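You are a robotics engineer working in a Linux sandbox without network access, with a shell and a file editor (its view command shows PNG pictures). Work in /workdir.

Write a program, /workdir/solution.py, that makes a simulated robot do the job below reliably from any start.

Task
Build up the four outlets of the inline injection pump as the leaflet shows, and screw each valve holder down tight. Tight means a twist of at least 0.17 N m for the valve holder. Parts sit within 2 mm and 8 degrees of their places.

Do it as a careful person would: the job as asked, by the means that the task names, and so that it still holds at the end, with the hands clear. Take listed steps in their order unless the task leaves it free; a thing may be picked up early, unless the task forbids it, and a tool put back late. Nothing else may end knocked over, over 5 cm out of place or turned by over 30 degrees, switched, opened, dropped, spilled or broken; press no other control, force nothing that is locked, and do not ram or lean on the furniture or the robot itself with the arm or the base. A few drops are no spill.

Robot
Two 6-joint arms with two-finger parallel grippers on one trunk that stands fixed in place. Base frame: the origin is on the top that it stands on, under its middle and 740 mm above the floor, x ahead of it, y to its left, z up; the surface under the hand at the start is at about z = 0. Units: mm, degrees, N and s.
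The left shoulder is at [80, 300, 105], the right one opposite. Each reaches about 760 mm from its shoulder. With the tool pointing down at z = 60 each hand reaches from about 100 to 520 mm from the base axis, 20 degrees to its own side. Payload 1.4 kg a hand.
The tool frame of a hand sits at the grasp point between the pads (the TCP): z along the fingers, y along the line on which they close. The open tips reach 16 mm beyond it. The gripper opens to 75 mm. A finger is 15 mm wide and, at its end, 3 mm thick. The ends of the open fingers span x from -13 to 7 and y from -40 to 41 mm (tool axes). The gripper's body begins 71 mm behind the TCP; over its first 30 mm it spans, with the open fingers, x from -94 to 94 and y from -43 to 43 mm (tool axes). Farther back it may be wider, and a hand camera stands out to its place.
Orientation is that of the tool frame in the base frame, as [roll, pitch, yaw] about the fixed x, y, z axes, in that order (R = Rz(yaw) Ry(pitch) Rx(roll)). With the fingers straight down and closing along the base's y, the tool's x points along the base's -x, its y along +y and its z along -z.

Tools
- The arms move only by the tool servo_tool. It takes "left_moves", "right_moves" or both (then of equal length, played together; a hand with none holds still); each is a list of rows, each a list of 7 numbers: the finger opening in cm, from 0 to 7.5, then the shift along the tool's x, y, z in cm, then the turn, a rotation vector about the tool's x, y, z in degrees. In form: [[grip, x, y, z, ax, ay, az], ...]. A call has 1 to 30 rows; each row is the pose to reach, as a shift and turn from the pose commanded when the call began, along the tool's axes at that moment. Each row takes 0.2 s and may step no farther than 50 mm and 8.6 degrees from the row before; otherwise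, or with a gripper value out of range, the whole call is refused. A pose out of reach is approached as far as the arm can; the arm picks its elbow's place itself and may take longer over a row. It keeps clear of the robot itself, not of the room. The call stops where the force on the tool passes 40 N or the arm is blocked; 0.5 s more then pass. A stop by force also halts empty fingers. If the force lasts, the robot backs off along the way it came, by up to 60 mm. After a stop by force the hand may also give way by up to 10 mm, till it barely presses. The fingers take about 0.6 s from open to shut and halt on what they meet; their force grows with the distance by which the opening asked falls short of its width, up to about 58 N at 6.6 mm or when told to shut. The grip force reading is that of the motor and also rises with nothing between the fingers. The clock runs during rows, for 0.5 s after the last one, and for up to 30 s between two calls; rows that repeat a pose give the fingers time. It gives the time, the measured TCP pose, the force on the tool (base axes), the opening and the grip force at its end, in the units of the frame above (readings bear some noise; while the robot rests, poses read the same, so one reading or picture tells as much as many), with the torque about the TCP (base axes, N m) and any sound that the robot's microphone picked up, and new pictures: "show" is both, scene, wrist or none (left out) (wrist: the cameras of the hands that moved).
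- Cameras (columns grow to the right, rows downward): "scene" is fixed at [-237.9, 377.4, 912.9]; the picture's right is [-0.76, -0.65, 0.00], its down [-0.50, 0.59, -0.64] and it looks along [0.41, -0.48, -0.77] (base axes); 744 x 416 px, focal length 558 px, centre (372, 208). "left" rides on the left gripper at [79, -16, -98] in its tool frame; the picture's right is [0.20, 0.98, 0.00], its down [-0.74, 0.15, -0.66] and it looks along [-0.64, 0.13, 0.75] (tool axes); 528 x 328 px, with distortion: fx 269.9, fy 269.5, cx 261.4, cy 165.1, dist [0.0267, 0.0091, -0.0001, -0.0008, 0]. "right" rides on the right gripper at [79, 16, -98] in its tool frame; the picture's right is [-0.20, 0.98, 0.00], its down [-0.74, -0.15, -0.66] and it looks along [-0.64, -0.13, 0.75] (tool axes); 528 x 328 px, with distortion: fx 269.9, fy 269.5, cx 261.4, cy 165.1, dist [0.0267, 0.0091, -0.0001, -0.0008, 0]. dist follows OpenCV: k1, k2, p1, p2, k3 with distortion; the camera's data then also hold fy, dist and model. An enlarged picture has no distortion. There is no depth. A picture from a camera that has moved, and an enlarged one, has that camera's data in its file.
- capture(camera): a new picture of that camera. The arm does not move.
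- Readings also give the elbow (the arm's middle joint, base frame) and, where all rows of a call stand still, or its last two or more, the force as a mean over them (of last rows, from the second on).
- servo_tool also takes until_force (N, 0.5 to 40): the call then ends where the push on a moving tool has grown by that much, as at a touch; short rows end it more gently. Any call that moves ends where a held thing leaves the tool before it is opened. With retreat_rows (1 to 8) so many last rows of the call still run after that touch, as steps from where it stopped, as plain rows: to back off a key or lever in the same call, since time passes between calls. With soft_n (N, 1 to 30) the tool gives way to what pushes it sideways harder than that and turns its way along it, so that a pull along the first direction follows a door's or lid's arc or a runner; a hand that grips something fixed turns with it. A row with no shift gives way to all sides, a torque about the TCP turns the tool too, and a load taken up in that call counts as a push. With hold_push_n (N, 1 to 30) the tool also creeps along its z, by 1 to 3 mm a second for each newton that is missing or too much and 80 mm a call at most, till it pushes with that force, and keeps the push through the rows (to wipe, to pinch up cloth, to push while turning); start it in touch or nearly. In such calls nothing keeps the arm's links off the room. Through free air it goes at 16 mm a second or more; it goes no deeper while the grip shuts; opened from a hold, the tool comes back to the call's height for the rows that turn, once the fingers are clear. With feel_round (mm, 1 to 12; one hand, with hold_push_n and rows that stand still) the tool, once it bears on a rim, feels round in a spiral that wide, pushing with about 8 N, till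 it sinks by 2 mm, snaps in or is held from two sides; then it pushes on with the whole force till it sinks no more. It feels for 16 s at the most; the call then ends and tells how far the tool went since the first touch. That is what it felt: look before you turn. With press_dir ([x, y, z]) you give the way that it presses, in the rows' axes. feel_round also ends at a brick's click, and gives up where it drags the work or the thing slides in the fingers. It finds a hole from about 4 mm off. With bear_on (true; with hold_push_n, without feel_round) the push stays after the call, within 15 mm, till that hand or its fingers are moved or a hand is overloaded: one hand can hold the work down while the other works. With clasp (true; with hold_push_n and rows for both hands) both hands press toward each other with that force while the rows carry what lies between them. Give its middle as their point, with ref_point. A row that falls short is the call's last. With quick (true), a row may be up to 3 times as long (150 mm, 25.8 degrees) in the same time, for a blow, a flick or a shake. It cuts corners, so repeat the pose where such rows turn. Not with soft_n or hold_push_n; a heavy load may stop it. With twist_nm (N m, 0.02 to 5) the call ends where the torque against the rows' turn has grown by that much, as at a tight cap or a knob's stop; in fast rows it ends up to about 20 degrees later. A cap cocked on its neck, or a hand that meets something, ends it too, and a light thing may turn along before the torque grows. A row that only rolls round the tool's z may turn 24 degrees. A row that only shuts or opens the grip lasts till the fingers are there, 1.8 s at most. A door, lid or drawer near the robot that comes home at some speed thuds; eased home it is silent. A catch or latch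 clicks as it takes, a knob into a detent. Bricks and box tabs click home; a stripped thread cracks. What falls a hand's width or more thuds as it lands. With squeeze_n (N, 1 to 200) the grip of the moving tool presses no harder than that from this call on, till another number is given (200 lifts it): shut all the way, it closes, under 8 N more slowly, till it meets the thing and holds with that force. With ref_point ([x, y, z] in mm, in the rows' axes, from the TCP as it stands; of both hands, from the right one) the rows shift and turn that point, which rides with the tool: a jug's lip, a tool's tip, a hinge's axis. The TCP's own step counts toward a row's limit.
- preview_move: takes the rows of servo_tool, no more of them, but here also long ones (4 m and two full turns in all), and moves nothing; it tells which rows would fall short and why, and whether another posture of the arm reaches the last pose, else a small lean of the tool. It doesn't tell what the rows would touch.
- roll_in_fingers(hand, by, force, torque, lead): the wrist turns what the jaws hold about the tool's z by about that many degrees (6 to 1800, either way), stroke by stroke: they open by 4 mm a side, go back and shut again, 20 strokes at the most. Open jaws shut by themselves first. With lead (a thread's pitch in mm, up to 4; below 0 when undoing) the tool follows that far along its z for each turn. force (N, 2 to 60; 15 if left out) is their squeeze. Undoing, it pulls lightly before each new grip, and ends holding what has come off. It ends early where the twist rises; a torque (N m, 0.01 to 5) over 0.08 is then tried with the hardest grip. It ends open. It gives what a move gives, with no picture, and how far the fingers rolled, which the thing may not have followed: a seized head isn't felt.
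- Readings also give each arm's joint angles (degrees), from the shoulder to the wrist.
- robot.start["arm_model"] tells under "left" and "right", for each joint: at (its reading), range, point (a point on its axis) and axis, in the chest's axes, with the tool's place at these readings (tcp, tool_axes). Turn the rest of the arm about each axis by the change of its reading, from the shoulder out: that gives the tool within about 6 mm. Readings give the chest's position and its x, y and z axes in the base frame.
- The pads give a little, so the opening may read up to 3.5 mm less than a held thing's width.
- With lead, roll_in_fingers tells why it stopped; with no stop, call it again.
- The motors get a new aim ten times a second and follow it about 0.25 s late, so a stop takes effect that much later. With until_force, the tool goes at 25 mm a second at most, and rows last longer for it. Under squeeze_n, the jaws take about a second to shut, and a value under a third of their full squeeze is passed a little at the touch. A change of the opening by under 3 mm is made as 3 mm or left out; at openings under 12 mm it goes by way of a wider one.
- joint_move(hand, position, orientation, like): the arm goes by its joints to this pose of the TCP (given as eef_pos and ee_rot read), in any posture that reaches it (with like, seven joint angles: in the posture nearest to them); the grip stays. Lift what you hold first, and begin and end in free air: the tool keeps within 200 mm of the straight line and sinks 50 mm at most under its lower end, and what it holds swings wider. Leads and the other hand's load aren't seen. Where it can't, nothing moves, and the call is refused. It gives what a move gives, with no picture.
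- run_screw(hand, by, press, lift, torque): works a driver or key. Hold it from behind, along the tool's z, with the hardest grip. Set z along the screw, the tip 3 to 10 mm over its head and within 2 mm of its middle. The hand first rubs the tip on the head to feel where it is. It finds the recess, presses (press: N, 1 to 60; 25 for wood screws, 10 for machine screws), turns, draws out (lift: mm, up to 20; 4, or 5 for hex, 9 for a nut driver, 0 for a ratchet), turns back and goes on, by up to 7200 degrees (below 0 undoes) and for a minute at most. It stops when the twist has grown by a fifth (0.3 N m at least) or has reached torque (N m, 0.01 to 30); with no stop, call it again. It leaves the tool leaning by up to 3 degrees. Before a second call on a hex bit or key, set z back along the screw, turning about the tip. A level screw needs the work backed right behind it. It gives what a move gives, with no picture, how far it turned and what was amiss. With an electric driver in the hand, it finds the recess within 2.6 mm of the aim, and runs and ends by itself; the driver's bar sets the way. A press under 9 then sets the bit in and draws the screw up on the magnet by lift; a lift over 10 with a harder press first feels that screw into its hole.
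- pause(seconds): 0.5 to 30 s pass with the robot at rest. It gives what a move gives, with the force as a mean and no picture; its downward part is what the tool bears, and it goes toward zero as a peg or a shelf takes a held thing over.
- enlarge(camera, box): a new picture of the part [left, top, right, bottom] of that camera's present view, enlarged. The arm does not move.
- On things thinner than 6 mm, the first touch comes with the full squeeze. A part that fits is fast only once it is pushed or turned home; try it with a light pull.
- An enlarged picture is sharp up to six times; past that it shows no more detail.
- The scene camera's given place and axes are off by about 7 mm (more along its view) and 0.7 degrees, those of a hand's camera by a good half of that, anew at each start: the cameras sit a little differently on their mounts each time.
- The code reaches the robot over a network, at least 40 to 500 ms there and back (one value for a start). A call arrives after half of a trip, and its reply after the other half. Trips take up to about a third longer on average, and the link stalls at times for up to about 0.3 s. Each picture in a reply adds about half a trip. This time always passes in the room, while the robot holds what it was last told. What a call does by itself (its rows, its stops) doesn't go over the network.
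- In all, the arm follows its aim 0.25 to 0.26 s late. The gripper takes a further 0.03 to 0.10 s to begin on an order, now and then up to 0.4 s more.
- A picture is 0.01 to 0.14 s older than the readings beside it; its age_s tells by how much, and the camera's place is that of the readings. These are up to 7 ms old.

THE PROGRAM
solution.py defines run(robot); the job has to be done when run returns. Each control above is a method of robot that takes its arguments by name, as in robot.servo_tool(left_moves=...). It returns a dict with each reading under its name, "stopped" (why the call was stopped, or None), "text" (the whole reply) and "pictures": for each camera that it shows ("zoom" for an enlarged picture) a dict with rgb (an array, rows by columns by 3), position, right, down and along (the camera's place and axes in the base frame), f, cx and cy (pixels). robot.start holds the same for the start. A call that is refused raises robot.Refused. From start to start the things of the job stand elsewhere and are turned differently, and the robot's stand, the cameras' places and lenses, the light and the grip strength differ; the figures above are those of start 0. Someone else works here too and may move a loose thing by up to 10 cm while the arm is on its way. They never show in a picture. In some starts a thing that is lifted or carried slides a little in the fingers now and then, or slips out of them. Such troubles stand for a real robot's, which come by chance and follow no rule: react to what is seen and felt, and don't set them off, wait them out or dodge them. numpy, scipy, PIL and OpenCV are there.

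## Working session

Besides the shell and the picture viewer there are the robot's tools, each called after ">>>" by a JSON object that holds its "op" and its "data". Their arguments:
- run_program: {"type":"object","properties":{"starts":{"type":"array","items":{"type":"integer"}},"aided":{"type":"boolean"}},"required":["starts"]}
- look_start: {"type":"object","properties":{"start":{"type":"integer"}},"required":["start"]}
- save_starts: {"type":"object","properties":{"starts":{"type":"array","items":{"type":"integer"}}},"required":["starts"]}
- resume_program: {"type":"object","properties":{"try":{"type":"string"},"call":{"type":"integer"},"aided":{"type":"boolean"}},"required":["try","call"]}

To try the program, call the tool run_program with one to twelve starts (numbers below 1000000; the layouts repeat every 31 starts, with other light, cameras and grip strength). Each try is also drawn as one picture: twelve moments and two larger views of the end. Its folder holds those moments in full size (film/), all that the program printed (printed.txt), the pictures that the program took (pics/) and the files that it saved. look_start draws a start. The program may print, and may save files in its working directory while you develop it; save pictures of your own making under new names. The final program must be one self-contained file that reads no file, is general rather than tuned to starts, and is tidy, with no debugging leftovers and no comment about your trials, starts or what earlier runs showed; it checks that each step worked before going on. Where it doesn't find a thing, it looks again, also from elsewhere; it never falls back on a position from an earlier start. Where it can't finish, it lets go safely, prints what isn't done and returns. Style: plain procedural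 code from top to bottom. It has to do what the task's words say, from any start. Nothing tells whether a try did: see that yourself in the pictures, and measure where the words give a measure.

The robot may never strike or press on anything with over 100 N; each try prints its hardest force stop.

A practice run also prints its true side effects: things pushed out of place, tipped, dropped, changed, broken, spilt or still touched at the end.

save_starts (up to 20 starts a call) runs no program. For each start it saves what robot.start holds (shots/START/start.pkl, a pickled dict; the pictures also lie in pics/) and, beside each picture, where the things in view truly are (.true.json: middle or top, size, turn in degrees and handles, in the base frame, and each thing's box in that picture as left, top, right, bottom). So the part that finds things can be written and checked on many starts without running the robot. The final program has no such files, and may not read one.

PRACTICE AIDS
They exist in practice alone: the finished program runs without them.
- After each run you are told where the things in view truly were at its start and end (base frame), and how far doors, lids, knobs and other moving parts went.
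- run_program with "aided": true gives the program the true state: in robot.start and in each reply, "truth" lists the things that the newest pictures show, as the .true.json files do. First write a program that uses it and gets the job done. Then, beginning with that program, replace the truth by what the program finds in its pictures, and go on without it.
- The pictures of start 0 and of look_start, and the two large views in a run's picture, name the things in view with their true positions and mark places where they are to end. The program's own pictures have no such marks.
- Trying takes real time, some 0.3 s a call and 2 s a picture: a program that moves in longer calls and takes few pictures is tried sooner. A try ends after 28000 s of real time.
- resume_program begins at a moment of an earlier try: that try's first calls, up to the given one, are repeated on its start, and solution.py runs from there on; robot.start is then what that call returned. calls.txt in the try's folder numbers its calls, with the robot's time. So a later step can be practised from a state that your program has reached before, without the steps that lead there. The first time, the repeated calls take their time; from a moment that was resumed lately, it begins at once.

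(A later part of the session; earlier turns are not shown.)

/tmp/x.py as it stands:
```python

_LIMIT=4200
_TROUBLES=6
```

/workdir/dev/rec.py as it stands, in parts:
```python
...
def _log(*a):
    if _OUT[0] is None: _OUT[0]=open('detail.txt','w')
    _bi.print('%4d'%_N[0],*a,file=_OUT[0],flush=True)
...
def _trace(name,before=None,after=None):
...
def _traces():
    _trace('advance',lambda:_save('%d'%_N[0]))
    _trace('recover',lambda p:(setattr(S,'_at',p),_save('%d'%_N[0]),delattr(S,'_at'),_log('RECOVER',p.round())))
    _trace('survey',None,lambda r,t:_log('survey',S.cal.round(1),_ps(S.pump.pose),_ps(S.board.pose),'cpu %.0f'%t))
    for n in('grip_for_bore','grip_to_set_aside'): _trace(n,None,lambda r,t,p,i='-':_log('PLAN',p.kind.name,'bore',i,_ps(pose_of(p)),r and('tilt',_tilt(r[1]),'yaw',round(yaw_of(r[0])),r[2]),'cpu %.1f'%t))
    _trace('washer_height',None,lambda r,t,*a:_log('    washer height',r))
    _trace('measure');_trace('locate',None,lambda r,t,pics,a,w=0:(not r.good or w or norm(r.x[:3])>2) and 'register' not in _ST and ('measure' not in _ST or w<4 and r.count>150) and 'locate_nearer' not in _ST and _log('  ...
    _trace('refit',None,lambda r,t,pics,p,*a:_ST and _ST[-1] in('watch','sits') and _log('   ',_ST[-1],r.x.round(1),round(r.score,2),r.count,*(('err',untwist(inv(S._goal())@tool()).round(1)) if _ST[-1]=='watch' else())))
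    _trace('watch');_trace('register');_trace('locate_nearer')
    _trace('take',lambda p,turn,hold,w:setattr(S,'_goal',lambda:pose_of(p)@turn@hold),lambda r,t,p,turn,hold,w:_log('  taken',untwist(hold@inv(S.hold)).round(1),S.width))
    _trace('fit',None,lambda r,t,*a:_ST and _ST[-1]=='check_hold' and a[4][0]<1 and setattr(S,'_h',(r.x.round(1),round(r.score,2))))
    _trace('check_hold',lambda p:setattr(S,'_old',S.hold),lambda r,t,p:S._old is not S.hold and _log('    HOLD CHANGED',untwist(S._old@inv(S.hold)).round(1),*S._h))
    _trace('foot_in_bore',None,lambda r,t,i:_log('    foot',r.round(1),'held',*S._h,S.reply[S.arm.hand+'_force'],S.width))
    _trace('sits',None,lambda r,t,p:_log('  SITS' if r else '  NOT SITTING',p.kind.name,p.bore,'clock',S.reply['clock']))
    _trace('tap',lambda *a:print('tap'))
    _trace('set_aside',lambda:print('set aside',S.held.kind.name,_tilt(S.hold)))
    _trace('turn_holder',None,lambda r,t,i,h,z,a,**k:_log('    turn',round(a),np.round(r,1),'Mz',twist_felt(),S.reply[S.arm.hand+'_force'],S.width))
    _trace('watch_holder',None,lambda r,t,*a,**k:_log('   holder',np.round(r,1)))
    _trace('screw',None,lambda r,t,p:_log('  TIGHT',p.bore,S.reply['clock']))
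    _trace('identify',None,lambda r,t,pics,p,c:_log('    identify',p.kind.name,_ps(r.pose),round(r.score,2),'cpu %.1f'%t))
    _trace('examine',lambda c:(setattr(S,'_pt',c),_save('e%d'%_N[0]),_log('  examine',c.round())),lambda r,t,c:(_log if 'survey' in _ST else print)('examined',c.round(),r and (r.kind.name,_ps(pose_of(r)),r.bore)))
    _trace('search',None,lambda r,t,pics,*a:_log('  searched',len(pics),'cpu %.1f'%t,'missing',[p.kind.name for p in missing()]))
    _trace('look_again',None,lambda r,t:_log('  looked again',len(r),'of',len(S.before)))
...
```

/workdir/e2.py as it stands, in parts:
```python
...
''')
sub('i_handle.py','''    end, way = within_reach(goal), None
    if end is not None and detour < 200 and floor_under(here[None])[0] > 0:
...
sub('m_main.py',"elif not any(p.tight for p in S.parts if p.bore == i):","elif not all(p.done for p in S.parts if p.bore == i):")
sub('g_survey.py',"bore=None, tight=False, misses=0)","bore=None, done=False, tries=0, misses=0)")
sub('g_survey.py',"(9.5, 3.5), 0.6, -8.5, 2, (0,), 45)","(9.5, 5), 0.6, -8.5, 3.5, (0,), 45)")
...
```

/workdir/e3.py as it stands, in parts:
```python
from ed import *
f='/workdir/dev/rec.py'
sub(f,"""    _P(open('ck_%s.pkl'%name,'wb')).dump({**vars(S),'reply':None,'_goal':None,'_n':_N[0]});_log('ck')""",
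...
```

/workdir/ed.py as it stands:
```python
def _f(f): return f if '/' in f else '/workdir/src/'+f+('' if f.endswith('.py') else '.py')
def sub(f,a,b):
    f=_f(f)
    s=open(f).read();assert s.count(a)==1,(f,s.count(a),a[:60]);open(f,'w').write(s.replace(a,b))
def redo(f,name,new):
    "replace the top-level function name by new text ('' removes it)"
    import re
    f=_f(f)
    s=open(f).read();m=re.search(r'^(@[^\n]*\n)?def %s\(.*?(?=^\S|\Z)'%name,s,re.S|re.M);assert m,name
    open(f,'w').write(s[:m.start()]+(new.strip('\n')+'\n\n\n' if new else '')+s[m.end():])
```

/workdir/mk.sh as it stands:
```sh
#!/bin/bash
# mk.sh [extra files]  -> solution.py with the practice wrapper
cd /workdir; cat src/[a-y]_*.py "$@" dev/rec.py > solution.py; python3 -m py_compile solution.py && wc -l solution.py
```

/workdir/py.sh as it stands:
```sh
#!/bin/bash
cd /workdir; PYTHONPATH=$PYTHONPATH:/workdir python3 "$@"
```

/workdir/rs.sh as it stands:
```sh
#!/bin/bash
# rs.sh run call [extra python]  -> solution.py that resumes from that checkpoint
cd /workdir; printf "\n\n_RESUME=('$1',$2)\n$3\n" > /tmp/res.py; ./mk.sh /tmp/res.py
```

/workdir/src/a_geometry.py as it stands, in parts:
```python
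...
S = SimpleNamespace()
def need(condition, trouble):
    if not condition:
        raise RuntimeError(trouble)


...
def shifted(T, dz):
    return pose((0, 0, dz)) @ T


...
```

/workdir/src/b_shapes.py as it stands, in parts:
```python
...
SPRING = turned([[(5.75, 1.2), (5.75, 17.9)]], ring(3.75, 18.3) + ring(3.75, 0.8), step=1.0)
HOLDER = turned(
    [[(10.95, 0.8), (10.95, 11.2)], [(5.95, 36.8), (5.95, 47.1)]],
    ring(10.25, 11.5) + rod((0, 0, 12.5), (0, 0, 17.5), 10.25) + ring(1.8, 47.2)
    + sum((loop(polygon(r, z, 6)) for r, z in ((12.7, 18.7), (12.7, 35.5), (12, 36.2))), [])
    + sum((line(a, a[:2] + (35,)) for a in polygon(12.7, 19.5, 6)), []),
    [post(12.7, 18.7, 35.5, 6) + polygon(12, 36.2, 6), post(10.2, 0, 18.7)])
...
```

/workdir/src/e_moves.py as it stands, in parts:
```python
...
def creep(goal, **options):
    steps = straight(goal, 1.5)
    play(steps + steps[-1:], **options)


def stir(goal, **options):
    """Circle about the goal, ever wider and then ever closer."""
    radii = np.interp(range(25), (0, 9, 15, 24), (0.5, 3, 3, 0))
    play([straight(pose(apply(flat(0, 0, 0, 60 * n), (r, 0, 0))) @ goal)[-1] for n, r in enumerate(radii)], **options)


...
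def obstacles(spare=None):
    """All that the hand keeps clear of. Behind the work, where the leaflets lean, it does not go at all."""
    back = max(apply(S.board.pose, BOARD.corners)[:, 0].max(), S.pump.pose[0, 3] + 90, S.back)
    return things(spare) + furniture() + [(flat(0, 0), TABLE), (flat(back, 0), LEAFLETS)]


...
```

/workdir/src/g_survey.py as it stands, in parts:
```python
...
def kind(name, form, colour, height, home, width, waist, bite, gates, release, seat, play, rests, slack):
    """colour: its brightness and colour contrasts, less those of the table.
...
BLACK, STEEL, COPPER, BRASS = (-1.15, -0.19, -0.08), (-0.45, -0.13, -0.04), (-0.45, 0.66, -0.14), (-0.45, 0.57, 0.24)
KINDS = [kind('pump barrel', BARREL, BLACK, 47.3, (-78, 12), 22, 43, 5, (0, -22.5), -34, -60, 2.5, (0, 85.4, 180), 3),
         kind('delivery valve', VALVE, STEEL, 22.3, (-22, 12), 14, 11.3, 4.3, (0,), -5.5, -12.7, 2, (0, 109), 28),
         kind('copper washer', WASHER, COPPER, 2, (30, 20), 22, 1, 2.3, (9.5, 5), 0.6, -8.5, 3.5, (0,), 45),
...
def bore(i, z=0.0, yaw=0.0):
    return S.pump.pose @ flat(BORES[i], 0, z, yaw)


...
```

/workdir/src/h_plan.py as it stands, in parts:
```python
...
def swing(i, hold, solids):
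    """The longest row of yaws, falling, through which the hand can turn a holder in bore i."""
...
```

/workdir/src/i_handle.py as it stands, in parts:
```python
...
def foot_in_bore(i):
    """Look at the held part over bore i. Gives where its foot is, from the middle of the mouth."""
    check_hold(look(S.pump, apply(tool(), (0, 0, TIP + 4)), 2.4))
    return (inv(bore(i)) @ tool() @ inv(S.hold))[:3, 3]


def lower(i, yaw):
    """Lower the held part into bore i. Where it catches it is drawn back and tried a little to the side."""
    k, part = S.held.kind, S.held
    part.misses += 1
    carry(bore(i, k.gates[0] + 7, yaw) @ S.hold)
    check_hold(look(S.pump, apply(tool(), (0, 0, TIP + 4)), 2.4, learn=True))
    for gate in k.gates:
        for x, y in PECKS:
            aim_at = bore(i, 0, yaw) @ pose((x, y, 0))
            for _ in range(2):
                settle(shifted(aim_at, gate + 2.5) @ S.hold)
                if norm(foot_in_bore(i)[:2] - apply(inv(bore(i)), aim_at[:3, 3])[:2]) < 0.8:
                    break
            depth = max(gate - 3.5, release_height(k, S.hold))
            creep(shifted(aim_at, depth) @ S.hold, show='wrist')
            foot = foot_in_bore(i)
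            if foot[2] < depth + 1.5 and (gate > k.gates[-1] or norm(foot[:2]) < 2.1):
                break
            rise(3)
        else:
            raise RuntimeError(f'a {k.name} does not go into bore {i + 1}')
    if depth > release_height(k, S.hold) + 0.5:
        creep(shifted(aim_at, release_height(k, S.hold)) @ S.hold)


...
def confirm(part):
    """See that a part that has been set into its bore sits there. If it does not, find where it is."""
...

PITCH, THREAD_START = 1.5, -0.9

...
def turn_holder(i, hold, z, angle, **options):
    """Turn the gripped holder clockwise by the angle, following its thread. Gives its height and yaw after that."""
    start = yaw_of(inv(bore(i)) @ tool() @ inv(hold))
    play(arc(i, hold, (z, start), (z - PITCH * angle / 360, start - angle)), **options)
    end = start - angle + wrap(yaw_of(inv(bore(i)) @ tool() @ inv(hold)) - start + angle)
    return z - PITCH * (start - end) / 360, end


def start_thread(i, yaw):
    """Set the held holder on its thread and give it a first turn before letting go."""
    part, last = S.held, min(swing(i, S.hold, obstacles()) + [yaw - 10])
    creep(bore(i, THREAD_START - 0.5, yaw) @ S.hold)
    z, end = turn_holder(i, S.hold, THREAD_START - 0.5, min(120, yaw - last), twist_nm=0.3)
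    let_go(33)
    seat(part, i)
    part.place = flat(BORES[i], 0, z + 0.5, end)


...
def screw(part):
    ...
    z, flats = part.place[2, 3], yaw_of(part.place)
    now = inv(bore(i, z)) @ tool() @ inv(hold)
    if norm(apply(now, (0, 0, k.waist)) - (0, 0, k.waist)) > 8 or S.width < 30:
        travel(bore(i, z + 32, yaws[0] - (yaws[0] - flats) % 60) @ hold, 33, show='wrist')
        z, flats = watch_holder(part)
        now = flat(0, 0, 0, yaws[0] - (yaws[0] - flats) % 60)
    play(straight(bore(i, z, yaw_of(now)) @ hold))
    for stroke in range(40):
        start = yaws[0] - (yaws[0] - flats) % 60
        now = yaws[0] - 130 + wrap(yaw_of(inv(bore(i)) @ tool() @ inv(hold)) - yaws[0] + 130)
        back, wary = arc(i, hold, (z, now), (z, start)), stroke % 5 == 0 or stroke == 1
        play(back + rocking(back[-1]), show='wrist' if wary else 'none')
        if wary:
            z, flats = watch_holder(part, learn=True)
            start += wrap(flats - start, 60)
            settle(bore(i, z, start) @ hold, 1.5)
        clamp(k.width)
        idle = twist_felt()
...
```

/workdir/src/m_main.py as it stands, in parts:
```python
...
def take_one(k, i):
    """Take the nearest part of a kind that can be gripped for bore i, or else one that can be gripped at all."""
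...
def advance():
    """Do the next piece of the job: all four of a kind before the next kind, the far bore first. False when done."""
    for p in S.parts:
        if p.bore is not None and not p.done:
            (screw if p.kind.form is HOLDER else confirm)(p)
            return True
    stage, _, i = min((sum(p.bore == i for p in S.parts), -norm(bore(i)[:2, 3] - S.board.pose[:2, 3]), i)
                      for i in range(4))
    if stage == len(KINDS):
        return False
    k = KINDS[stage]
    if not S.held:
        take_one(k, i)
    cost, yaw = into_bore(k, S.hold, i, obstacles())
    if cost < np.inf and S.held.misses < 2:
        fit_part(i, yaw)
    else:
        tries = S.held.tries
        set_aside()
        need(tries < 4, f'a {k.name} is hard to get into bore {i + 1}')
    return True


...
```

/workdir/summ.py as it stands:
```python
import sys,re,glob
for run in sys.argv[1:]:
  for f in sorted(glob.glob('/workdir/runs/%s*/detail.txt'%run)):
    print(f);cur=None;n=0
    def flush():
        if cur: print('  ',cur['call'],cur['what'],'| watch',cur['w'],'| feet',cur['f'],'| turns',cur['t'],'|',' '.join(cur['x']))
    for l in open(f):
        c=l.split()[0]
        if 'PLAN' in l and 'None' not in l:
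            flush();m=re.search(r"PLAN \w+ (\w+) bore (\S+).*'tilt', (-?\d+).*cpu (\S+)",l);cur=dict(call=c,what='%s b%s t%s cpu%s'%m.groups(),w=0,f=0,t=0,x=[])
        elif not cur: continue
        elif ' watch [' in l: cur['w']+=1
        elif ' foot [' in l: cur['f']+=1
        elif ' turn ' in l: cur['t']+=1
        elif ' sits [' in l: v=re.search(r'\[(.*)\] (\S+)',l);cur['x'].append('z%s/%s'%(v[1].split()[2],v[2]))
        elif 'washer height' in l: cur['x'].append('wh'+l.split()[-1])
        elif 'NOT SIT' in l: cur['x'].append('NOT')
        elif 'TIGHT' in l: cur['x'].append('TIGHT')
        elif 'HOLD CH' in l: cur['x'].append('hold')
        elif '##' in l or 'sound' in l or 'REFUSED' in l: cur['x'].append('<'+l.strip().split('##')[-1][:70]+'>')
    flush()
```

```bash
cd /workdir && cat > /tmp/e.py <<'E'
from ed import *
sub('i_handle','''            foot = foot_in_bore(i)
            if foot[2] < depth + 1.5 and''','''            foot = foot_in_bore(i)
            if k.form is HOLDER and gate == k.gates[-1] and foot[2] > depth + 1.5:
                stir(shifted(aim_at, depth + 0.8) @ S.hold, show='wrist')
                foot = foot_in_bore(i)
            if foot[2] < depth + 1.5 and''')
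sub('i_handle','''    """Set the held holder on its thread and give it a first turn before letting go."""
    part, last = S.held, min(swing(i, S.hold, obstacles()) + [yaw - 10])
    creep(bore(i, THREAD_START - 0.5, yaw) @ S.hold)
    z, end = turn_holder(i, S.hold, THREAD_START - 0.5, min(120, yaw - last), twist_nm=0.3)
''','''    """Give the held holder, which bears on its thread, a first turn before letting go."""
    part, last = S.held, min(swing(i, S.hold, obstacles()) + [yaw - 10])
    z, end = turn_holder(i, S.hold, part.kind.release, min(120, yaw - last), twist_nm=0.3)
''')
sub('i_handle',"PITCH, THREAD_START = 1.5, -0.9","PITCH = 1.5")
sub('g_survey',"-34, -60, 2.5,","-34, -60, 6,")
sub('g_survey',"-5.5, -12.7, 2,","-5.5, -12.7, 3,")
sub('m_main','''    if not S.held:
        take_one(k, i)
''','''    if not S.held:
        for spring in [p for p in S.parts if p.bore == i and p.kind.form is SPRING]:
            confirm(spring)
        take_one(k, i)
''')
sub('m_main',"need(tries < 4,","need(tries < 6,")
sub('m_main',"if cost < np.inf and S.held.misses < 2:","if cost < np.inf and S.held.kind is k and S.held.misses < 2:")
sub('/workdir/dev/rec.py',"    _trace('tap',","    _trace('stir',lambda *a,**k:_log('    stir'))\n    _trace('tap',")
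E
./py.sh /tmp/e.py; grep -n THREAD_START src/*; ./rs.sh 030_start3 692 "_LIMIT=3000"
```

```text
2115 solution.py
```

>>> {"op": "resume_program", "data": {"try": "030_start3", "call": 692}}

```text
start 3: the program ran to its end; ended at 2404 s after 480 calls; force stops 0; side effects: none; picture: runs/032_start3/film.png
truly, at the start (base frame, mm): delivery valve middle [197.0, -245.0, 23.0], turned -102.0 degrees; copper washer middle [186.0, -296.0, 21.0], turned -102.0 degrees; valve spring middle [176.0, -344.0, 22.0], turned -102.0 degrees; pump barrel middle [253.0, -199.0, 36.0], turned -102.0 degrees; delivery valve middle [241.0, -254.0, 23.0], turned -102.0 degrees; copper washer middle [230.0, -305.0, 21.0], turned -102.0 degrees; valve spring middle [220.0, -354.0, 22.0], turned -102.0 degrees; pump barrel middle [297.0, -209.0, 36.0], turned -102.0 degrees; delivery valve middle [285.0, -263.0, 23.0], turned -102.0 degrees; copper washer middle [274.0, -314.0, 21.0], turned -102.0 degrees; valve spring middle [264.0, -363.0, 22.0], turned -102.0 degrees; pump barrel middle [341.0, -218.0, 36.0], turned -102.0 degrees; delivery valve middle [329.0, -273.0, 23.0], turned -102.0 degrees; copper washer middle [318.0, -324.0, 21.0], turned -102.0 degrees; valve holder middle [132.0, -449.0, 24.0], turned -91.0 degrees; valve holder middle [141.0, -576.0, 24.0], turned -73.0 degrees
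truly, at the end (base frame, mm): valve holder middle [275.0, -615.0, 142.0], turned -103.0 degrees; valve holder middle [275.0, -465.0, 142.0], turned -14.0 degrees; valve holder middle [275.0, -515.0, 142.0], turned -79.0 degrees; valve holder middle [275.0, -565.0, 142.0], turned -29.0 degrees; parts board middle [258.0, -280.0, 22.0], turned -102.0 degrees; scrap tray middle [265.0, -70.0, 15.0], turned -90.0 degrees; fuel filter leaflet middle [594.0, 60.0, 133.0], turned -90.0 degrees; injection pump leaflet middle [564.0, -400.0, 133.0], turned -97.0 degrees
1172 clock 2403.4 pics 121 real s 1253 cpu 37
```

```bash
cd /workdir && python3 summ.py 032 && grep -v " turn [0-9]* \[" runs/032_start3/detail.txt | cut -c1-170 | head -150; grep " turn [0-9]* \[" runs/032_start3/detail.txt | head -30
```

```text
/workdir/runs/032_start3/detail.txt
   695 holder b3 t20 cpu3.7 | watch 4 | feet 6 | turns 23 | TIGHT z0.2/0.76
   839 holder b2 t20 cpu2.2 | watch 3 | feet 5 | turns 21 | TIGHT z0.1/0.71
   962 holder b1 t25 cpu2.5 | watch 3 | feet 5 | turns 20 | TIGHT z0.2/0.77
   1084 holder b0 t16 cpu1.4 | watch 3 | feet 4 | turns 14 | TIGHT < clock 2403.4 pics 121 real s 1253 cpu 37>
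 692 ck
 695     sits [-0.2  0.1 -0.1  0.8 -0.2 -0. ] 0.75 196
 695   SITS valve spring 3 clock 1299.9
 695 PLAN valve holder bore 3 (144.4 -451.6 -0.4 lean 0 head -1) ('tilt', 20, 'yaw', 0, 22) cpu 3.7
 699     watch [ 1.1 -0.4  0.6 -0.1  0.  -0.4] 0.79 470 err [-18.1  -0.1 -45.4   0.    0.   -0. ]
 705     watch [-0.8 -0.4  0.9 -0.2 -0.1  0. ] 0.78 476 err [ 0.1  0.1  0.3  0.3 -0.   0.2]
 709     watch [ 0.1 -0.   0.   0.  -0.1  0. ] 0.8 476 err [-0.2  0.4 -0.1  0.1 -0.1  0.1]
 711     watch [-0.3 -0.   0.  -0.  -0.1 -0. ] 0.76 384 err [ 0.2  0.2 -0.3  0.2 -0.1  0.2]
 712   taken [-0.1  0.  -0.1  0.1 -0.   0.3] 21.6
 720     foot [ 0.5 -0.9 24.4] held [ 0.3 -0.  -0.3  0.1  0.4  0.2] 0.77 [0.0, -0.2, -0.9] 21.6
 723     foot [-0.8  0.1 24.3] held [ 0.3 -0.  -0.3  0.1  0.5 -0. ] 0.77 [0.1, -1.3, -0.9] 21.6
 725     foot [-1.7 -0.5 17.5] held [ 0.2 -0.  -0.2  0.1  0.5 -0.1] 0.75 [1.6, -1.3, 0.6] 21.6
 730     foot [ 1.  -0.2  7.4] held [ 0.1 -0.  -0.2  0.2  0.4 -0. ] 0.74 [-1.4, 0.7, 0.1] 21.6
 734     foot [0.5 0.2 6.4] held [ 0.2 -0.  -0.2  0.2  0.5 -0.1] 0.74 [-0.1, 1.8, -0.3] 21.6
 736     foot [-0.1 -0.  -0.7] held [ 0.1 -0.  -0.4 -0.2  0.4 -0.1] 0.76 [1.6, -1.2, 1.6] 21.6
 739 ck
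 742    holder [ -1.5 -22.1]
 749    holder [ -1.6 -23. ]
 767    holder [ -2.9 -23.7]
 789    holder [ -4.3 -23.8]
 812    holder [ -5.8 -23.9]
 832    [stopped: stopped in row 4 (right hand): the torque grew by the amount asked; the commanded pose is now the measured one]
 836   TIGHT 3 1610.4
 836 ck
 839     sits [-0.6  0.3  0.2  0.4  0.1 -0. ] 0.76 194
 839   SITS valve spring 2 clock 1615.7
 839 PLAN valve holder bore 2 (148.1 -498.7 -0.2 lean 0 head 24) ('tilt', 20, 'yaw', -120, 22) cpu 2.2
 842     watch [ 0.1  0.2  0.4  0.   0.2 -0.1] 0.8 470 err [-14.6   1.3 -47.3   0.2   0.1   0.3]
 849     watch [-0.1 -0.5  0.2  0.  -0.1 -0.1] 0.8 476 err [ 0.2 -0.7  0.1 -0.1 -0.   0.2]
 851     watch [ 0.   0.3  0.1 -0.1 -0.3  0.1] 0.76 376 err [ 0.9 -0.2  0.  -0.1 -0.1  0.1]
 852   taken [0.5 0.  0.3 0.2 0.  0.2] 21.6
 860     foot [-0.2  0.8 24. ] held [ 0.1 -0.  -0.1  0.1  0.5  0.1] 0.77 [-0.5, 0.2, -0.3] 21.6
 864     foot [-0.1 -0.4 24.7] held [ 0.1 -0.  -0.1  0.1  0.5  0.1] 0.77 [-0.5, 0.8, -1.6] 21.6
 866     foot [-0.6 -0.6 17.5] held [ 0.  -0.  -0.1  0.   0.5 -0. ] 0.76 [0.7, -1.9, -0.7] 21.6
 870     foot [-0.3  0.5  5.5] held [-0.  -0.  -0.1  0.1  0.6  0. ] 0.74 [0.4, 0.8, -0.2] 21.6
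 872     foot [ 0.2  0.6 -0.3] held [-0.3  0.  -0.8  0.3  0.4 -0.7] 0.72 [0.0, 0.0, -0.2] 21.6
 875 ck
 878    holder [ -1.6 -29.1]
 884    holder [ -2.1 -18.6]
 902    holder [ -3.2 -19.5]
 925    holder [ -5.  -18.7]
 947    holder [ -6.7 -18.6]
 955    [stopped: stopped in row 3 (right hand): the torque grew by the amount asked; the commanded pose is now the measured one]
 959   TIGHT 2 1892.2
 959 ck
 962     sits [-1.1  0.3  0.1 -0.5  1.   0. ] 0.71 196
 962   SITS valve spring 1 clock 1898.4
 962 PLAN valve holder bore 1 (194.1 -490.7 0.1 lean 0 head -3) ('tilt', 25, 'yaw', 0, 22) cpu 2.5
 965     watch [ 0.4 -0.2 -0.2 -0.  -0.1 -1.9] 0.8 470 err [-23.3   2.6 -41.5  -0.2  -0.1   0.5]
 972     watch [ 0.4 -0.5  0.  -0.   0.2  0.2] 0.81 480 err [-0.4 -0.2  0.4 -0.  -0.1  0.1]
 974     watch [-0.1 -0.   0.  -0.   0.1 -0.1] 0.76 386 err [ 0.2  0.   0.1  0.  -0.3  0.2]
 975   taken [-0.3 -0.1  0.2 -0.1  0.4  0.2] 21.6
 981     foot [-0.6  0.9 24. ] held [ 0.3 -0.  -0.3  0.1  0.5  0.4] 0.76 [-0.8, -0.2, -0.2] 21.6
 984     foot [ 0.6 -0.5 25. ] held [ 0.3 -0.  -0.3  0.1  0.5  0.2] 0.75 [0.6, 0.7, -1.8] 21.6
 986     foot [-1.  -0.1 18.9] held [ 0.3 -0.  -0.3  0.1  0.5  0.2] 0.77 [0.2, -1.1, 0.5] 21.6
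 990     foot [-0.5 -0.   5.7] held [ 0.3 -0.  -0.3  0.1  0.6  0.1] 0.74 [1.1, -2.3, -0.8] 21.6
 992     foot [-0.3  0.1  0.8] held [ 0.1 -0.  -0.7 -0.   0.7 -0.2] 0.75 [0.2, 0.0, 0.2] 21.6
 995 ck
 998      locate pump 0 [-1.8  1.1  0.1  0.1 -0.  -0. ] 0.65 325
 998    holder [ -1.6 -23.7]
1004    holder [ -2.3 -12.5]
1022    holder [ -3.1 -13. ]
1045    holder [ -5.  -12.6]
1067    holder [ -6.5 -12.5]
1078    [stopped: stopped in row 11 (right hand): the torque grew by the amount asked; the commanded pose is now the measured one]
1081   TIGHT 1 2171.4
1081 ck
1084     sits [-0.7 -0.7  0.2 -0.6  0.2 -0. ] 0.77 196
1084   SITS valve spring 0 clock 2177.9
1084 PLAN valve holder bore 0 (150.0 -577.9 0.6 lean 0 head 15) ('tilt', 16, 'yaw', -60, 22) cpu 1.4
1087     watch [ 1.1 -1.1 -1.  -0.3 -0.2  1.2] 0.74 470 err [-11.9   0.3 -44.2  -0.    0.1   0.3]
1093     watch [ 0.1 -0.3  0.5  0.1  0.1  0.2] 0.82 472 err [ 0.1  0.2 -0.   0.  -0.3  0.1]
1095     watch [-0.5  0.4  0.2  0.   0.1 -0.2] 0.78 370 err [ 1.4  0.3  0.2  0.  -0.3  0.4]
1096   taken [ 0.5 -0.1  0.8 -0.1  0.4  0.2] 21.6
1102     foot [ 0.5 -0.6 24.4] held [-0.  -0.  -0.  -0.   0.1 -0.1] 0.73 [-0.5, 0.5, -1.1] 21.6
1104     foot [-0.2 -0.7 18.8] held [-0.  -0.   0.  -0.1  0.1 -0.1] 0.74 [0.4, -0.3, 0.5] 21.6
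1108     foot [-0.4  0.2  5.9] held [-0.1 -0.   0.  -0.   0.2 -0. ] 0.71 [-0.8, 0.7, -1.2] 21.6
1110     foot [0.1 0.4 0.5] held [-0.1  0.   0.1 -0.   0.1 -0.2] 0.71 [0.6, -0.8, -0.8] 21.6
1113 ck
1116    holder [ -1.6 -16.1]
1122    holder [ -2.1 -15.8]
1141    holder [ -4.1 -17.2]
1163    holder [ -6.6 -15.7]
1166    [stopped: stopped in row 18 (right hand): the torque grew by the amount asked; the commanded pose is now the measured one]
1170   TIGHT 0 2397.4
1170 ck
1172 ## clock 2403.4 pics 121 real s 1253 cpu 37
 738     turn 100 [ -1.8 -22.8] Mz 0.05 [0.5, -0.6, 0.3] 21.6
 746     turn 62 [ -1.7 -23.7] Mz 0.01 [-2.0, 0.7, 1.2] 21.6
 752     turn 61 [ -1.9 -23.2] Mz 0.05 [-0.1, 0.2, -0.6] 21.6
 756     turn 61 [ -2.1 -23.6] Mz 0.04 [0.6, 2.4, -1.1] 21.6
 760     turn 60 [ -2.4 -23.9] Mz 0.02 [-2.4, 0.3, -1.1] 21.6
 764     turn 120 [ -2.9 -23.5] Mz 0.02 [-1.9, 1.3, -0.3] 21.6
 770     turn 60 [ -3.2 -23.6] Mz 0.07 [-1.2, 1.3, -2.6] 21.6
 774     turn 60 [ -3.4 -23.3] Mz 0.04 [-0.8, 2.2, 1.2] 21.6
 778     turn 60 [ -3.7 -24.1] Mz 0.01 [-1.7, 2.0, -3.6] 21.6
 782     turn 120 [ -4.1 -23.3] Mz 0.04 [1.3, -0.8, 0.7] 21.6
 786     turn 60 [ -4.4 -23.5] Mz 0.04 [-1.9, 1.5, 0.1] 21.6
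 793     turn 60 [ -4.6 -23.4] Mz 0.02 [0.5, 0.3, 0.7] 21.6
 797     turn 60 [ -4.8 -23.4] Mz 0.01 [-0.2, 0.1, -0.5] 21.6
 801     turn 60 [ -5.1 -23.9] Mz 0.05 [-2.6, 1.7, -1.0] 21.6
 805     turn 120 [ -5.6 -23.4] Mz 0.01 [-1.7, 1.8, 0.0] 21.6
 809     turn 60 [ -5.8 -23.4] Mz -0.02 [0.4, 0.8, -0.2] 21.6
 816     turn 60 [ -6.1 -23.5] Mz 0.01 [-0.5, 0.8, -0.6] 21.6
 820     turn 60 [ -6.3 -23.5] Mz 0.03 [-1.2, 1.1, 2.3] 21.6
 824     turn 60 [ -6.6 -23.6] Mz 0.04 [0.6, -1.1, -0.1] 21.6
 828     turn 60 [ -6.8 -23.4] Mz 0.06 [-0.3, 1.1, -0.4] 21.6
 832     turn 60 [-6.9 20.4] Mz -0.15 [0.8, -1.3, 2.7] 21.8
 833     turn 5 [-6.9 19. ] Mz 0.29 [-0.6, 0.4, 0.4] 21.6
 834     turn 5 [-6.9 15.9] Mz 0.53 [-2.9, 1.3, 0.3] 21.8
 874     turn 120 [ -1.9 -28.7] Mz 0.05 [0.4, -0.9, -0.2] 21.6
 881     turn 110 [ -2.  -18.3] Mz 0.01 [-2.3, 1.0, -0.1] 21.6
 887     turn 60 [ -2.3 -18.5] Mz 0.07 [-0.8, 2.0, -2.0] 21.6
 891     turn 60 [ -2.6 -18.7] Mz 0.01 [-0.5, 0.1, 0.4] 21.6
 895     turn 60 [ -2.8 -19.1] Mz 0.01 [-2.0, 2.7, -0.6] 21.6
 899     turn 120 [ -3.3 -19. ] Mz 0.04 [0.0, 1.1, -0.3] 21.6
 906     turn 119 [ -3.7 -18.6] Mz 0.06 [-0.7, 1.1, -0.4] 21.6
```

View /workdir/runs/032_start3/film.png

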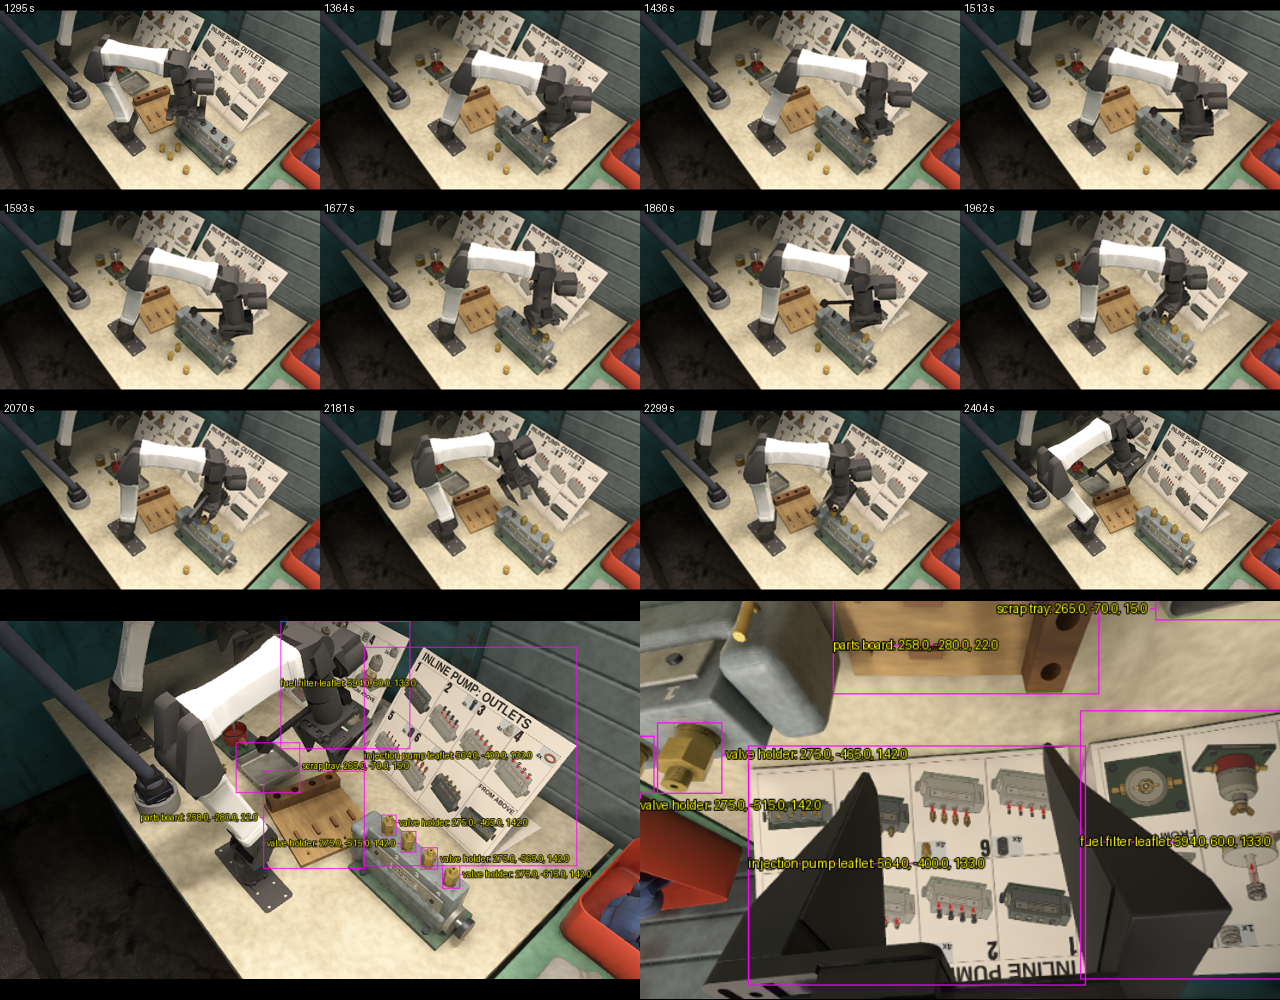

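```bash
cd /workdir && cat > /tmp/e.py <<'E'
from ed import *
sub('i_handle','''        start = yaws[0] - (yaws[0] - flats) % 60
        now = yaws[0] - 130''','''        start = yaws[0] + 2 - (yaws[0] + 2 - flats) % 60
        now = yaws[0] - 130''')
E
./py.sh /tmp/e.py; rm -f runs/02[0-9]*/ck_* runs/031*/ck_*; printf "\n\n_LIMIT=4500\n_TROUBLES=7\n" > /tmp/x.py; ./mk.sh /tmp/x.py; df -h . | tail -1
```

```text
2115 solution.py
/dev/vda        252G  6.0G   76G   8% /
```

>>> {"op": "run_program", "data": {"starts": [1,5,7,0]}}

```text
start 1: the program ran to its end; ended at 2220 s after 1050 calls; force stops 0; side effects: none; picture: runs/033_start1/film.png
truly, at the start (base frame, mm): pump barrel middle [289.0, -177.0, 36.0], turned -87.0 degrees; delivery valve middle [292.0, -233.0, 23.0], turned -87.0 degrees; copper washer middle [294.0, -285.0, 21.0], turned -87.0 degrees; valve spring middle [297.0, -335.0, 22.0], turned -87.0 degrees; pump barrel middle [334.0, -175.0, 36.0], turned -87.0 degrees; delivery valve middle [337.0, -231.0, 23.0], turned -87.0 degrees; copper washer middle [339.0, -283.0, 21.0], turned -87.0 degrees; valve spring middle [342.0, -333.0, 22.0], turned -87.0 degrees; pump barrel middle [379.0, -173.0, 36.0], turned -87.0 degrees; delivery valve middle [382.0, -229.0, 23.0], turned -87.0 degrees; copper washer middle [384.0, -280.0, 21.0], turned -87.0 degrees; valve spring middle [387.0, -330.0, 22.0], turned -87.0 degrees; pump barrel middle [424.0, -170.0, 36.0], turned -87.0 degrees; delivery valve middle [427.0, -226.0, 23.0], turned -87.0 degrees; copper washer middle [429.0, -278.0, 21.0], turned -87.0 degrees; valve spring middle [432.0, -328.0, 22.0], turned -87.0 degrees
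truly, at the end (base frame, mm): valve holder middle [275.0, -615.0, 142.0], turned -36.0 degrees; valve holder middle [275.0, -565.0, 142.0], turned -26.0 degrees; valve holder middle [275.0, -515.0, 142.0], turned -85.0 degrees; valve holder middle [275.0, -465.0, 142.0], turned 36.0 degrees; parts board middle [360.0, -252.0, 22.0], turned -87.0 degrees; scrap tray middle [265.0, -70.0, 15.0], turned -90.0 degrees; fuel filter leaflet middle [594.0, 60.0, 133.0], turned -90.0 degrees; injection pump leaflet middle [594.0, -440.0, 133.0], turned -90.0 degrees
304 Trouble: a delivery valve is not where it was.
314 examined [ 444. -227.   23.] None
357 examined [ 375. -210.   20.] ('delivery valve', '(375.4 -208.7 10.3 lean 0 head -0)', None)
943 set aside valve holder -8
956 examined [  55. -540.   24.] ('valve holder', '(55.1 -540.9 0.4 lean 1 head 30)', None)
1050 clock 2220.3 pics 467 real s 2196 cpu 169

start 5: the program ran to its end; ended at 2067 s after 1084 calls; force stops 0; side effects: none; picture: runs/033_start5/film.png
truly, at the start (base frame, mm): pump barrel middle [268.0, -156.0, 36.0], turned -94.0 degrees; delivery valve middle [264.0, -212.0, 23.0], turned -94.0 degrees; copper washer middle [261.0, -264.0, 21.0], turned -94.0 degrees; pump barrel middle [313.0, -159.0, 36.0], turned -94.0 degrees; delivery valve middle [309.0, -215.0, 23.0], turned -94.0 degrees; copper washer middle [305.0, -267.0, 21.0], turned -94.0 degrees; valve spring middle [302.0, -317.0, 22.0], turned -94.0 degrees; pump barrel middle [357.0, -162.0, 36.0], turned -94.0 degrees; delivery valve middle [354.0, -218.0, 23.0], turned -94.0 degrees; copper washer middle [350.0, -270.0, 21.0], turned -94.0 degrees; valve spring middle [347.0, -320.0, 22.0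], turned -94.0 degrees; pump barrel middle [402.0, -165.0, 36.0], turned -94.0 degrees; delivery valve middle [399.0, -221.0, 23.0], turned -94.0 degrees; copper washer middle [395.0, -273.0, 21.0], turned -94.0 degrees; valve spring middle [392.0, -323.0, 22.0], turned -94.0 degrees; valve holder middle [84.0, -492.0, 24.0], turned -80.0 degrees
truly, at the end (base frame, mm): valve holder middle [225.0, -515.0, 142.0], turned 21.0 degrees; valve holder middle [225.0, -565.0, 142.0], turned -118.0 degrees; valve holder middle [225.0, -465.0, 142.0], turned -24.0 degrees; valve holder middle [225.0, -415.0, 142.0], turned -81.0 degrees; filter lid middle [275.0, 240.0, 29.0], turned -90.0 degrees; parts board middle [330.0, -238.0, 22.0], turned -94.0 degrees; fuel filter leaflet middle [544.0, 110.0, 133.0], turned -90.0 degrees; yellow filter element middle [175.0, 240.0, 25.0], turned -90.0 degrees; element spring middle [130.0, 175.0, 8.0], turned -90.0 degrees; injection pump leaflet middle [544.0, -390.0, 133.0], turned -90.0 degrees; nylon sealing washer middle [130.0, 125.0, 4.0], turned -90.0 degrees; scrap tray middle [215.0, -20.0, 15.0], turned -90.0 degrees; wing nut middle [130.0, 60.0, 10.0], turned -90.0 degrees
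594 Trouble: the arm has been stopped on its way.
909 Trouble: a valve holder has slipped out of the fingers.
955 examined [ 155. -630.    8.] ('valve holder', '(171.0 -607.5 12.5 lean 90 head -129)', None)
971 set aside valve holder 63
984 examined [  60. -540.   24.] ('valve holder', '(60.7 -536.4 1.2 lean 0 head 21)', None)
1084 clock 2067.1 pics 480 real s 2111 cpu 186

start 7: the program ran to its end; ended at 2247 s after 1155 calls; force stops 0; side effects: none; picture: runs/033_start7/film.png
truly, at the start (base frame, mm): pump barrel middle [303.0, -186.0, 36.0], turned -99.0 degrees; delivery valve middle [294.0, -241.0, 23.0], turned -99.0 degrees; copper washer middle [285.0, -292.0, 21.0], turned -99.0 degrees; valve spring middle [277.0, -342.0, 22.0], turned -99.0 degrees; pump barrel middle [347.0, -193.0, 36.0], turned -99.0 degrees; delivery valve middle [338.0, -248.0, 23.0], turned -99.0 degrees; copper washer middle [330.0, -299.0, 21.0], turned -99.0 degrees; valve spring middle [322.0, -349.0, 22.0], turned -99.0 degrees; pump barrel middle [391.0, -200.0, 36.0], turned -99.0 degrees; delivery valve middle [383.0, -255.0, 23.0], turned -99.0 degrees; copper washer middle [374.0, -307.0, 21.0], turned -99.0 degrees; valve spring middle [366.0, -356.0, 22.0], turned -99.0 degrees; pump barrel middle [436.0, -207.0, 36.0], turned -99.0 degrees; delivery valve middle [427.0, -262.0, 23.0], turned -99.0 degrees; copper washer middle [419.0, -314.0, 21.0], turned -99.0 degrees; valve spring middle [411.0, -363.0, 22.0], turned -99.0 degrees
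truly, at the end (base frame, mm): valve holder middle [275.0, -615.0, 142.0], turned -118.0 degrees; valve holder middle [275.0, -565.0, 142.0], turned -90.0 degrees; valve holder middle [275.0, -515.0, 142.0], turned -82.0 degrees; valve holder middle [275.0, -465.0, 142.0], turned -27.0 degrees; parts board middle [357.0, -273.0, 22.0], turned -99.0 degrees; scrap tray middle [265.0, -70.0, 15.0], turned -90.0 degrees; fuel filter leaflet middle [594.0, 60.0, 133.0], turned -90.0 degrees; injection pump leaflet middle [587.0, -413.0, 133.0], turned -89.0 degrees
165 Trouble: a pump barrel has slipped out of the fingers.
174 examined [ 401. -199.   49.] ('pump barrel', '(399.5 -200.0 11.6 lean 0 head -99)', None)
470 tap
481 tap
499 examined [ 281. -516.  126.] ('copper washer', '(280.7 -515.5 117.2 lean 0 head -0)', 1)
896 Trouble: a valve holder has slipped out of the fingers.
945 examined [ 200. -555.   26.] ('valve holder', '(196.4 -559.6 0.6 lean 0 head 2)', None)
1155 clock 2247.3 pics 498 real s 2258 cpu 183

start 0: the program ran to its end; ended at 1806 s after 919 calls; force stops 0; side effects: none; picture: runs/033_start0/film.png
truly, at the start (base frame, mm): pump barrel middle [93.0, 124.0, 36.0], turned -75.0 degrees; delivery valve middle [107.0, 70.0, 23.0], turned -75.0 degrees; copper washer middle [121.0, 20.0, 21.0], turned -75.0 degrees; valve spring middle [134.0, -28.0, 22.0], turned -75.0 degrees; pump barrel middle [136.0, 136.0, 36.0], turned -75.0 degrees; delivery valve middle [151.0, 82.0, 23.0], turned -75.0 degrees; copper washer middle [165.0, 32.0, 21.0], turned -75.0 degrees; valve spring middle [178.0, -16.0, 22.0], turned -75.0 degrees; pump barrel middle [180.0, 148.0, 36.0], turned -75.0 degrees; delivery valve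 middle [194.0, 94.0, 23.0], turned -75.0 degrees; copper washer middle [208.0, 44.0, 21.0], turned -75.0 degrees; valve spring middle [221.0, -5.0, 22.0], turned -75.0 degrees; pump barrel middle [223.0, 160.0, 36.0], turned -75.0 degrees; delivery valve middle [238.0, 106.0, 23.0], turned -75.0 degrees; copper washer middle [251.0, 55.0, 21.0], turned -75.0 degrees; valve spring middle [264.0, 7.0, 22.0], turned -75.0 degrees
truly, at the end (base frame, mm): pump barrel middle [225.0, -115.0, 89.0], turned -92.0 degrees; delivery valve middle [225.0, -115.0, 124.0], turned -95.0 degrees; copper washer middle [225.0, -115.0, 118.0], turned -153.0 degrees; valve spring middle [225.0, -115.0, 138.0], turned 179.0 degrees; valve holder middle [225.0, -265.0, 142.0], turned -157.0 degrees; valve holder middle [225.0, -165.0, 142.0], turned -83.0 degrees; valve holder middle [138.0, -226.0, 24.0], turned -91.0 degrees; valve holder middle [225.0, -215.0, 142.0], turned 30.0 degrees; injection pump leaflet middle [487.0, -80.0, 133.0], turned -83.0 degrees; parts board middle [178.0, 67.0, 22.0], turned -75.0 degrees; scrap tray middle [215.0, 280.0, 15.0], turned -90.0 degrees; fuel filter leaflet middle [544.0, 410.0, 133.0], turned -90.0 degrees
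414 tap
844 Trouble: the arm has been stopped on its way.
855 Trouble: the arm has been stopped on its way.
866 Trouble: the arm has been stopped on its way.
872 Trouble: a valve holder lies where the fingers cannot get at it.
880 examined [ 124. -221.   24.] ('valve holder', '(123.2 -223.0 1.1 lean 0 head -1)', None)
890 Trouble: the arm has been stopped on its way.
901 Trouble: the arm has been stopped on its way.
913 Trouble: the arm has been stopped on its way.
919 Trouble: a valve holder lies where the fingers cannot get at it.
919 dev limit
919 clock 1805.6 pics 423 real s 1886 cpu 197
```

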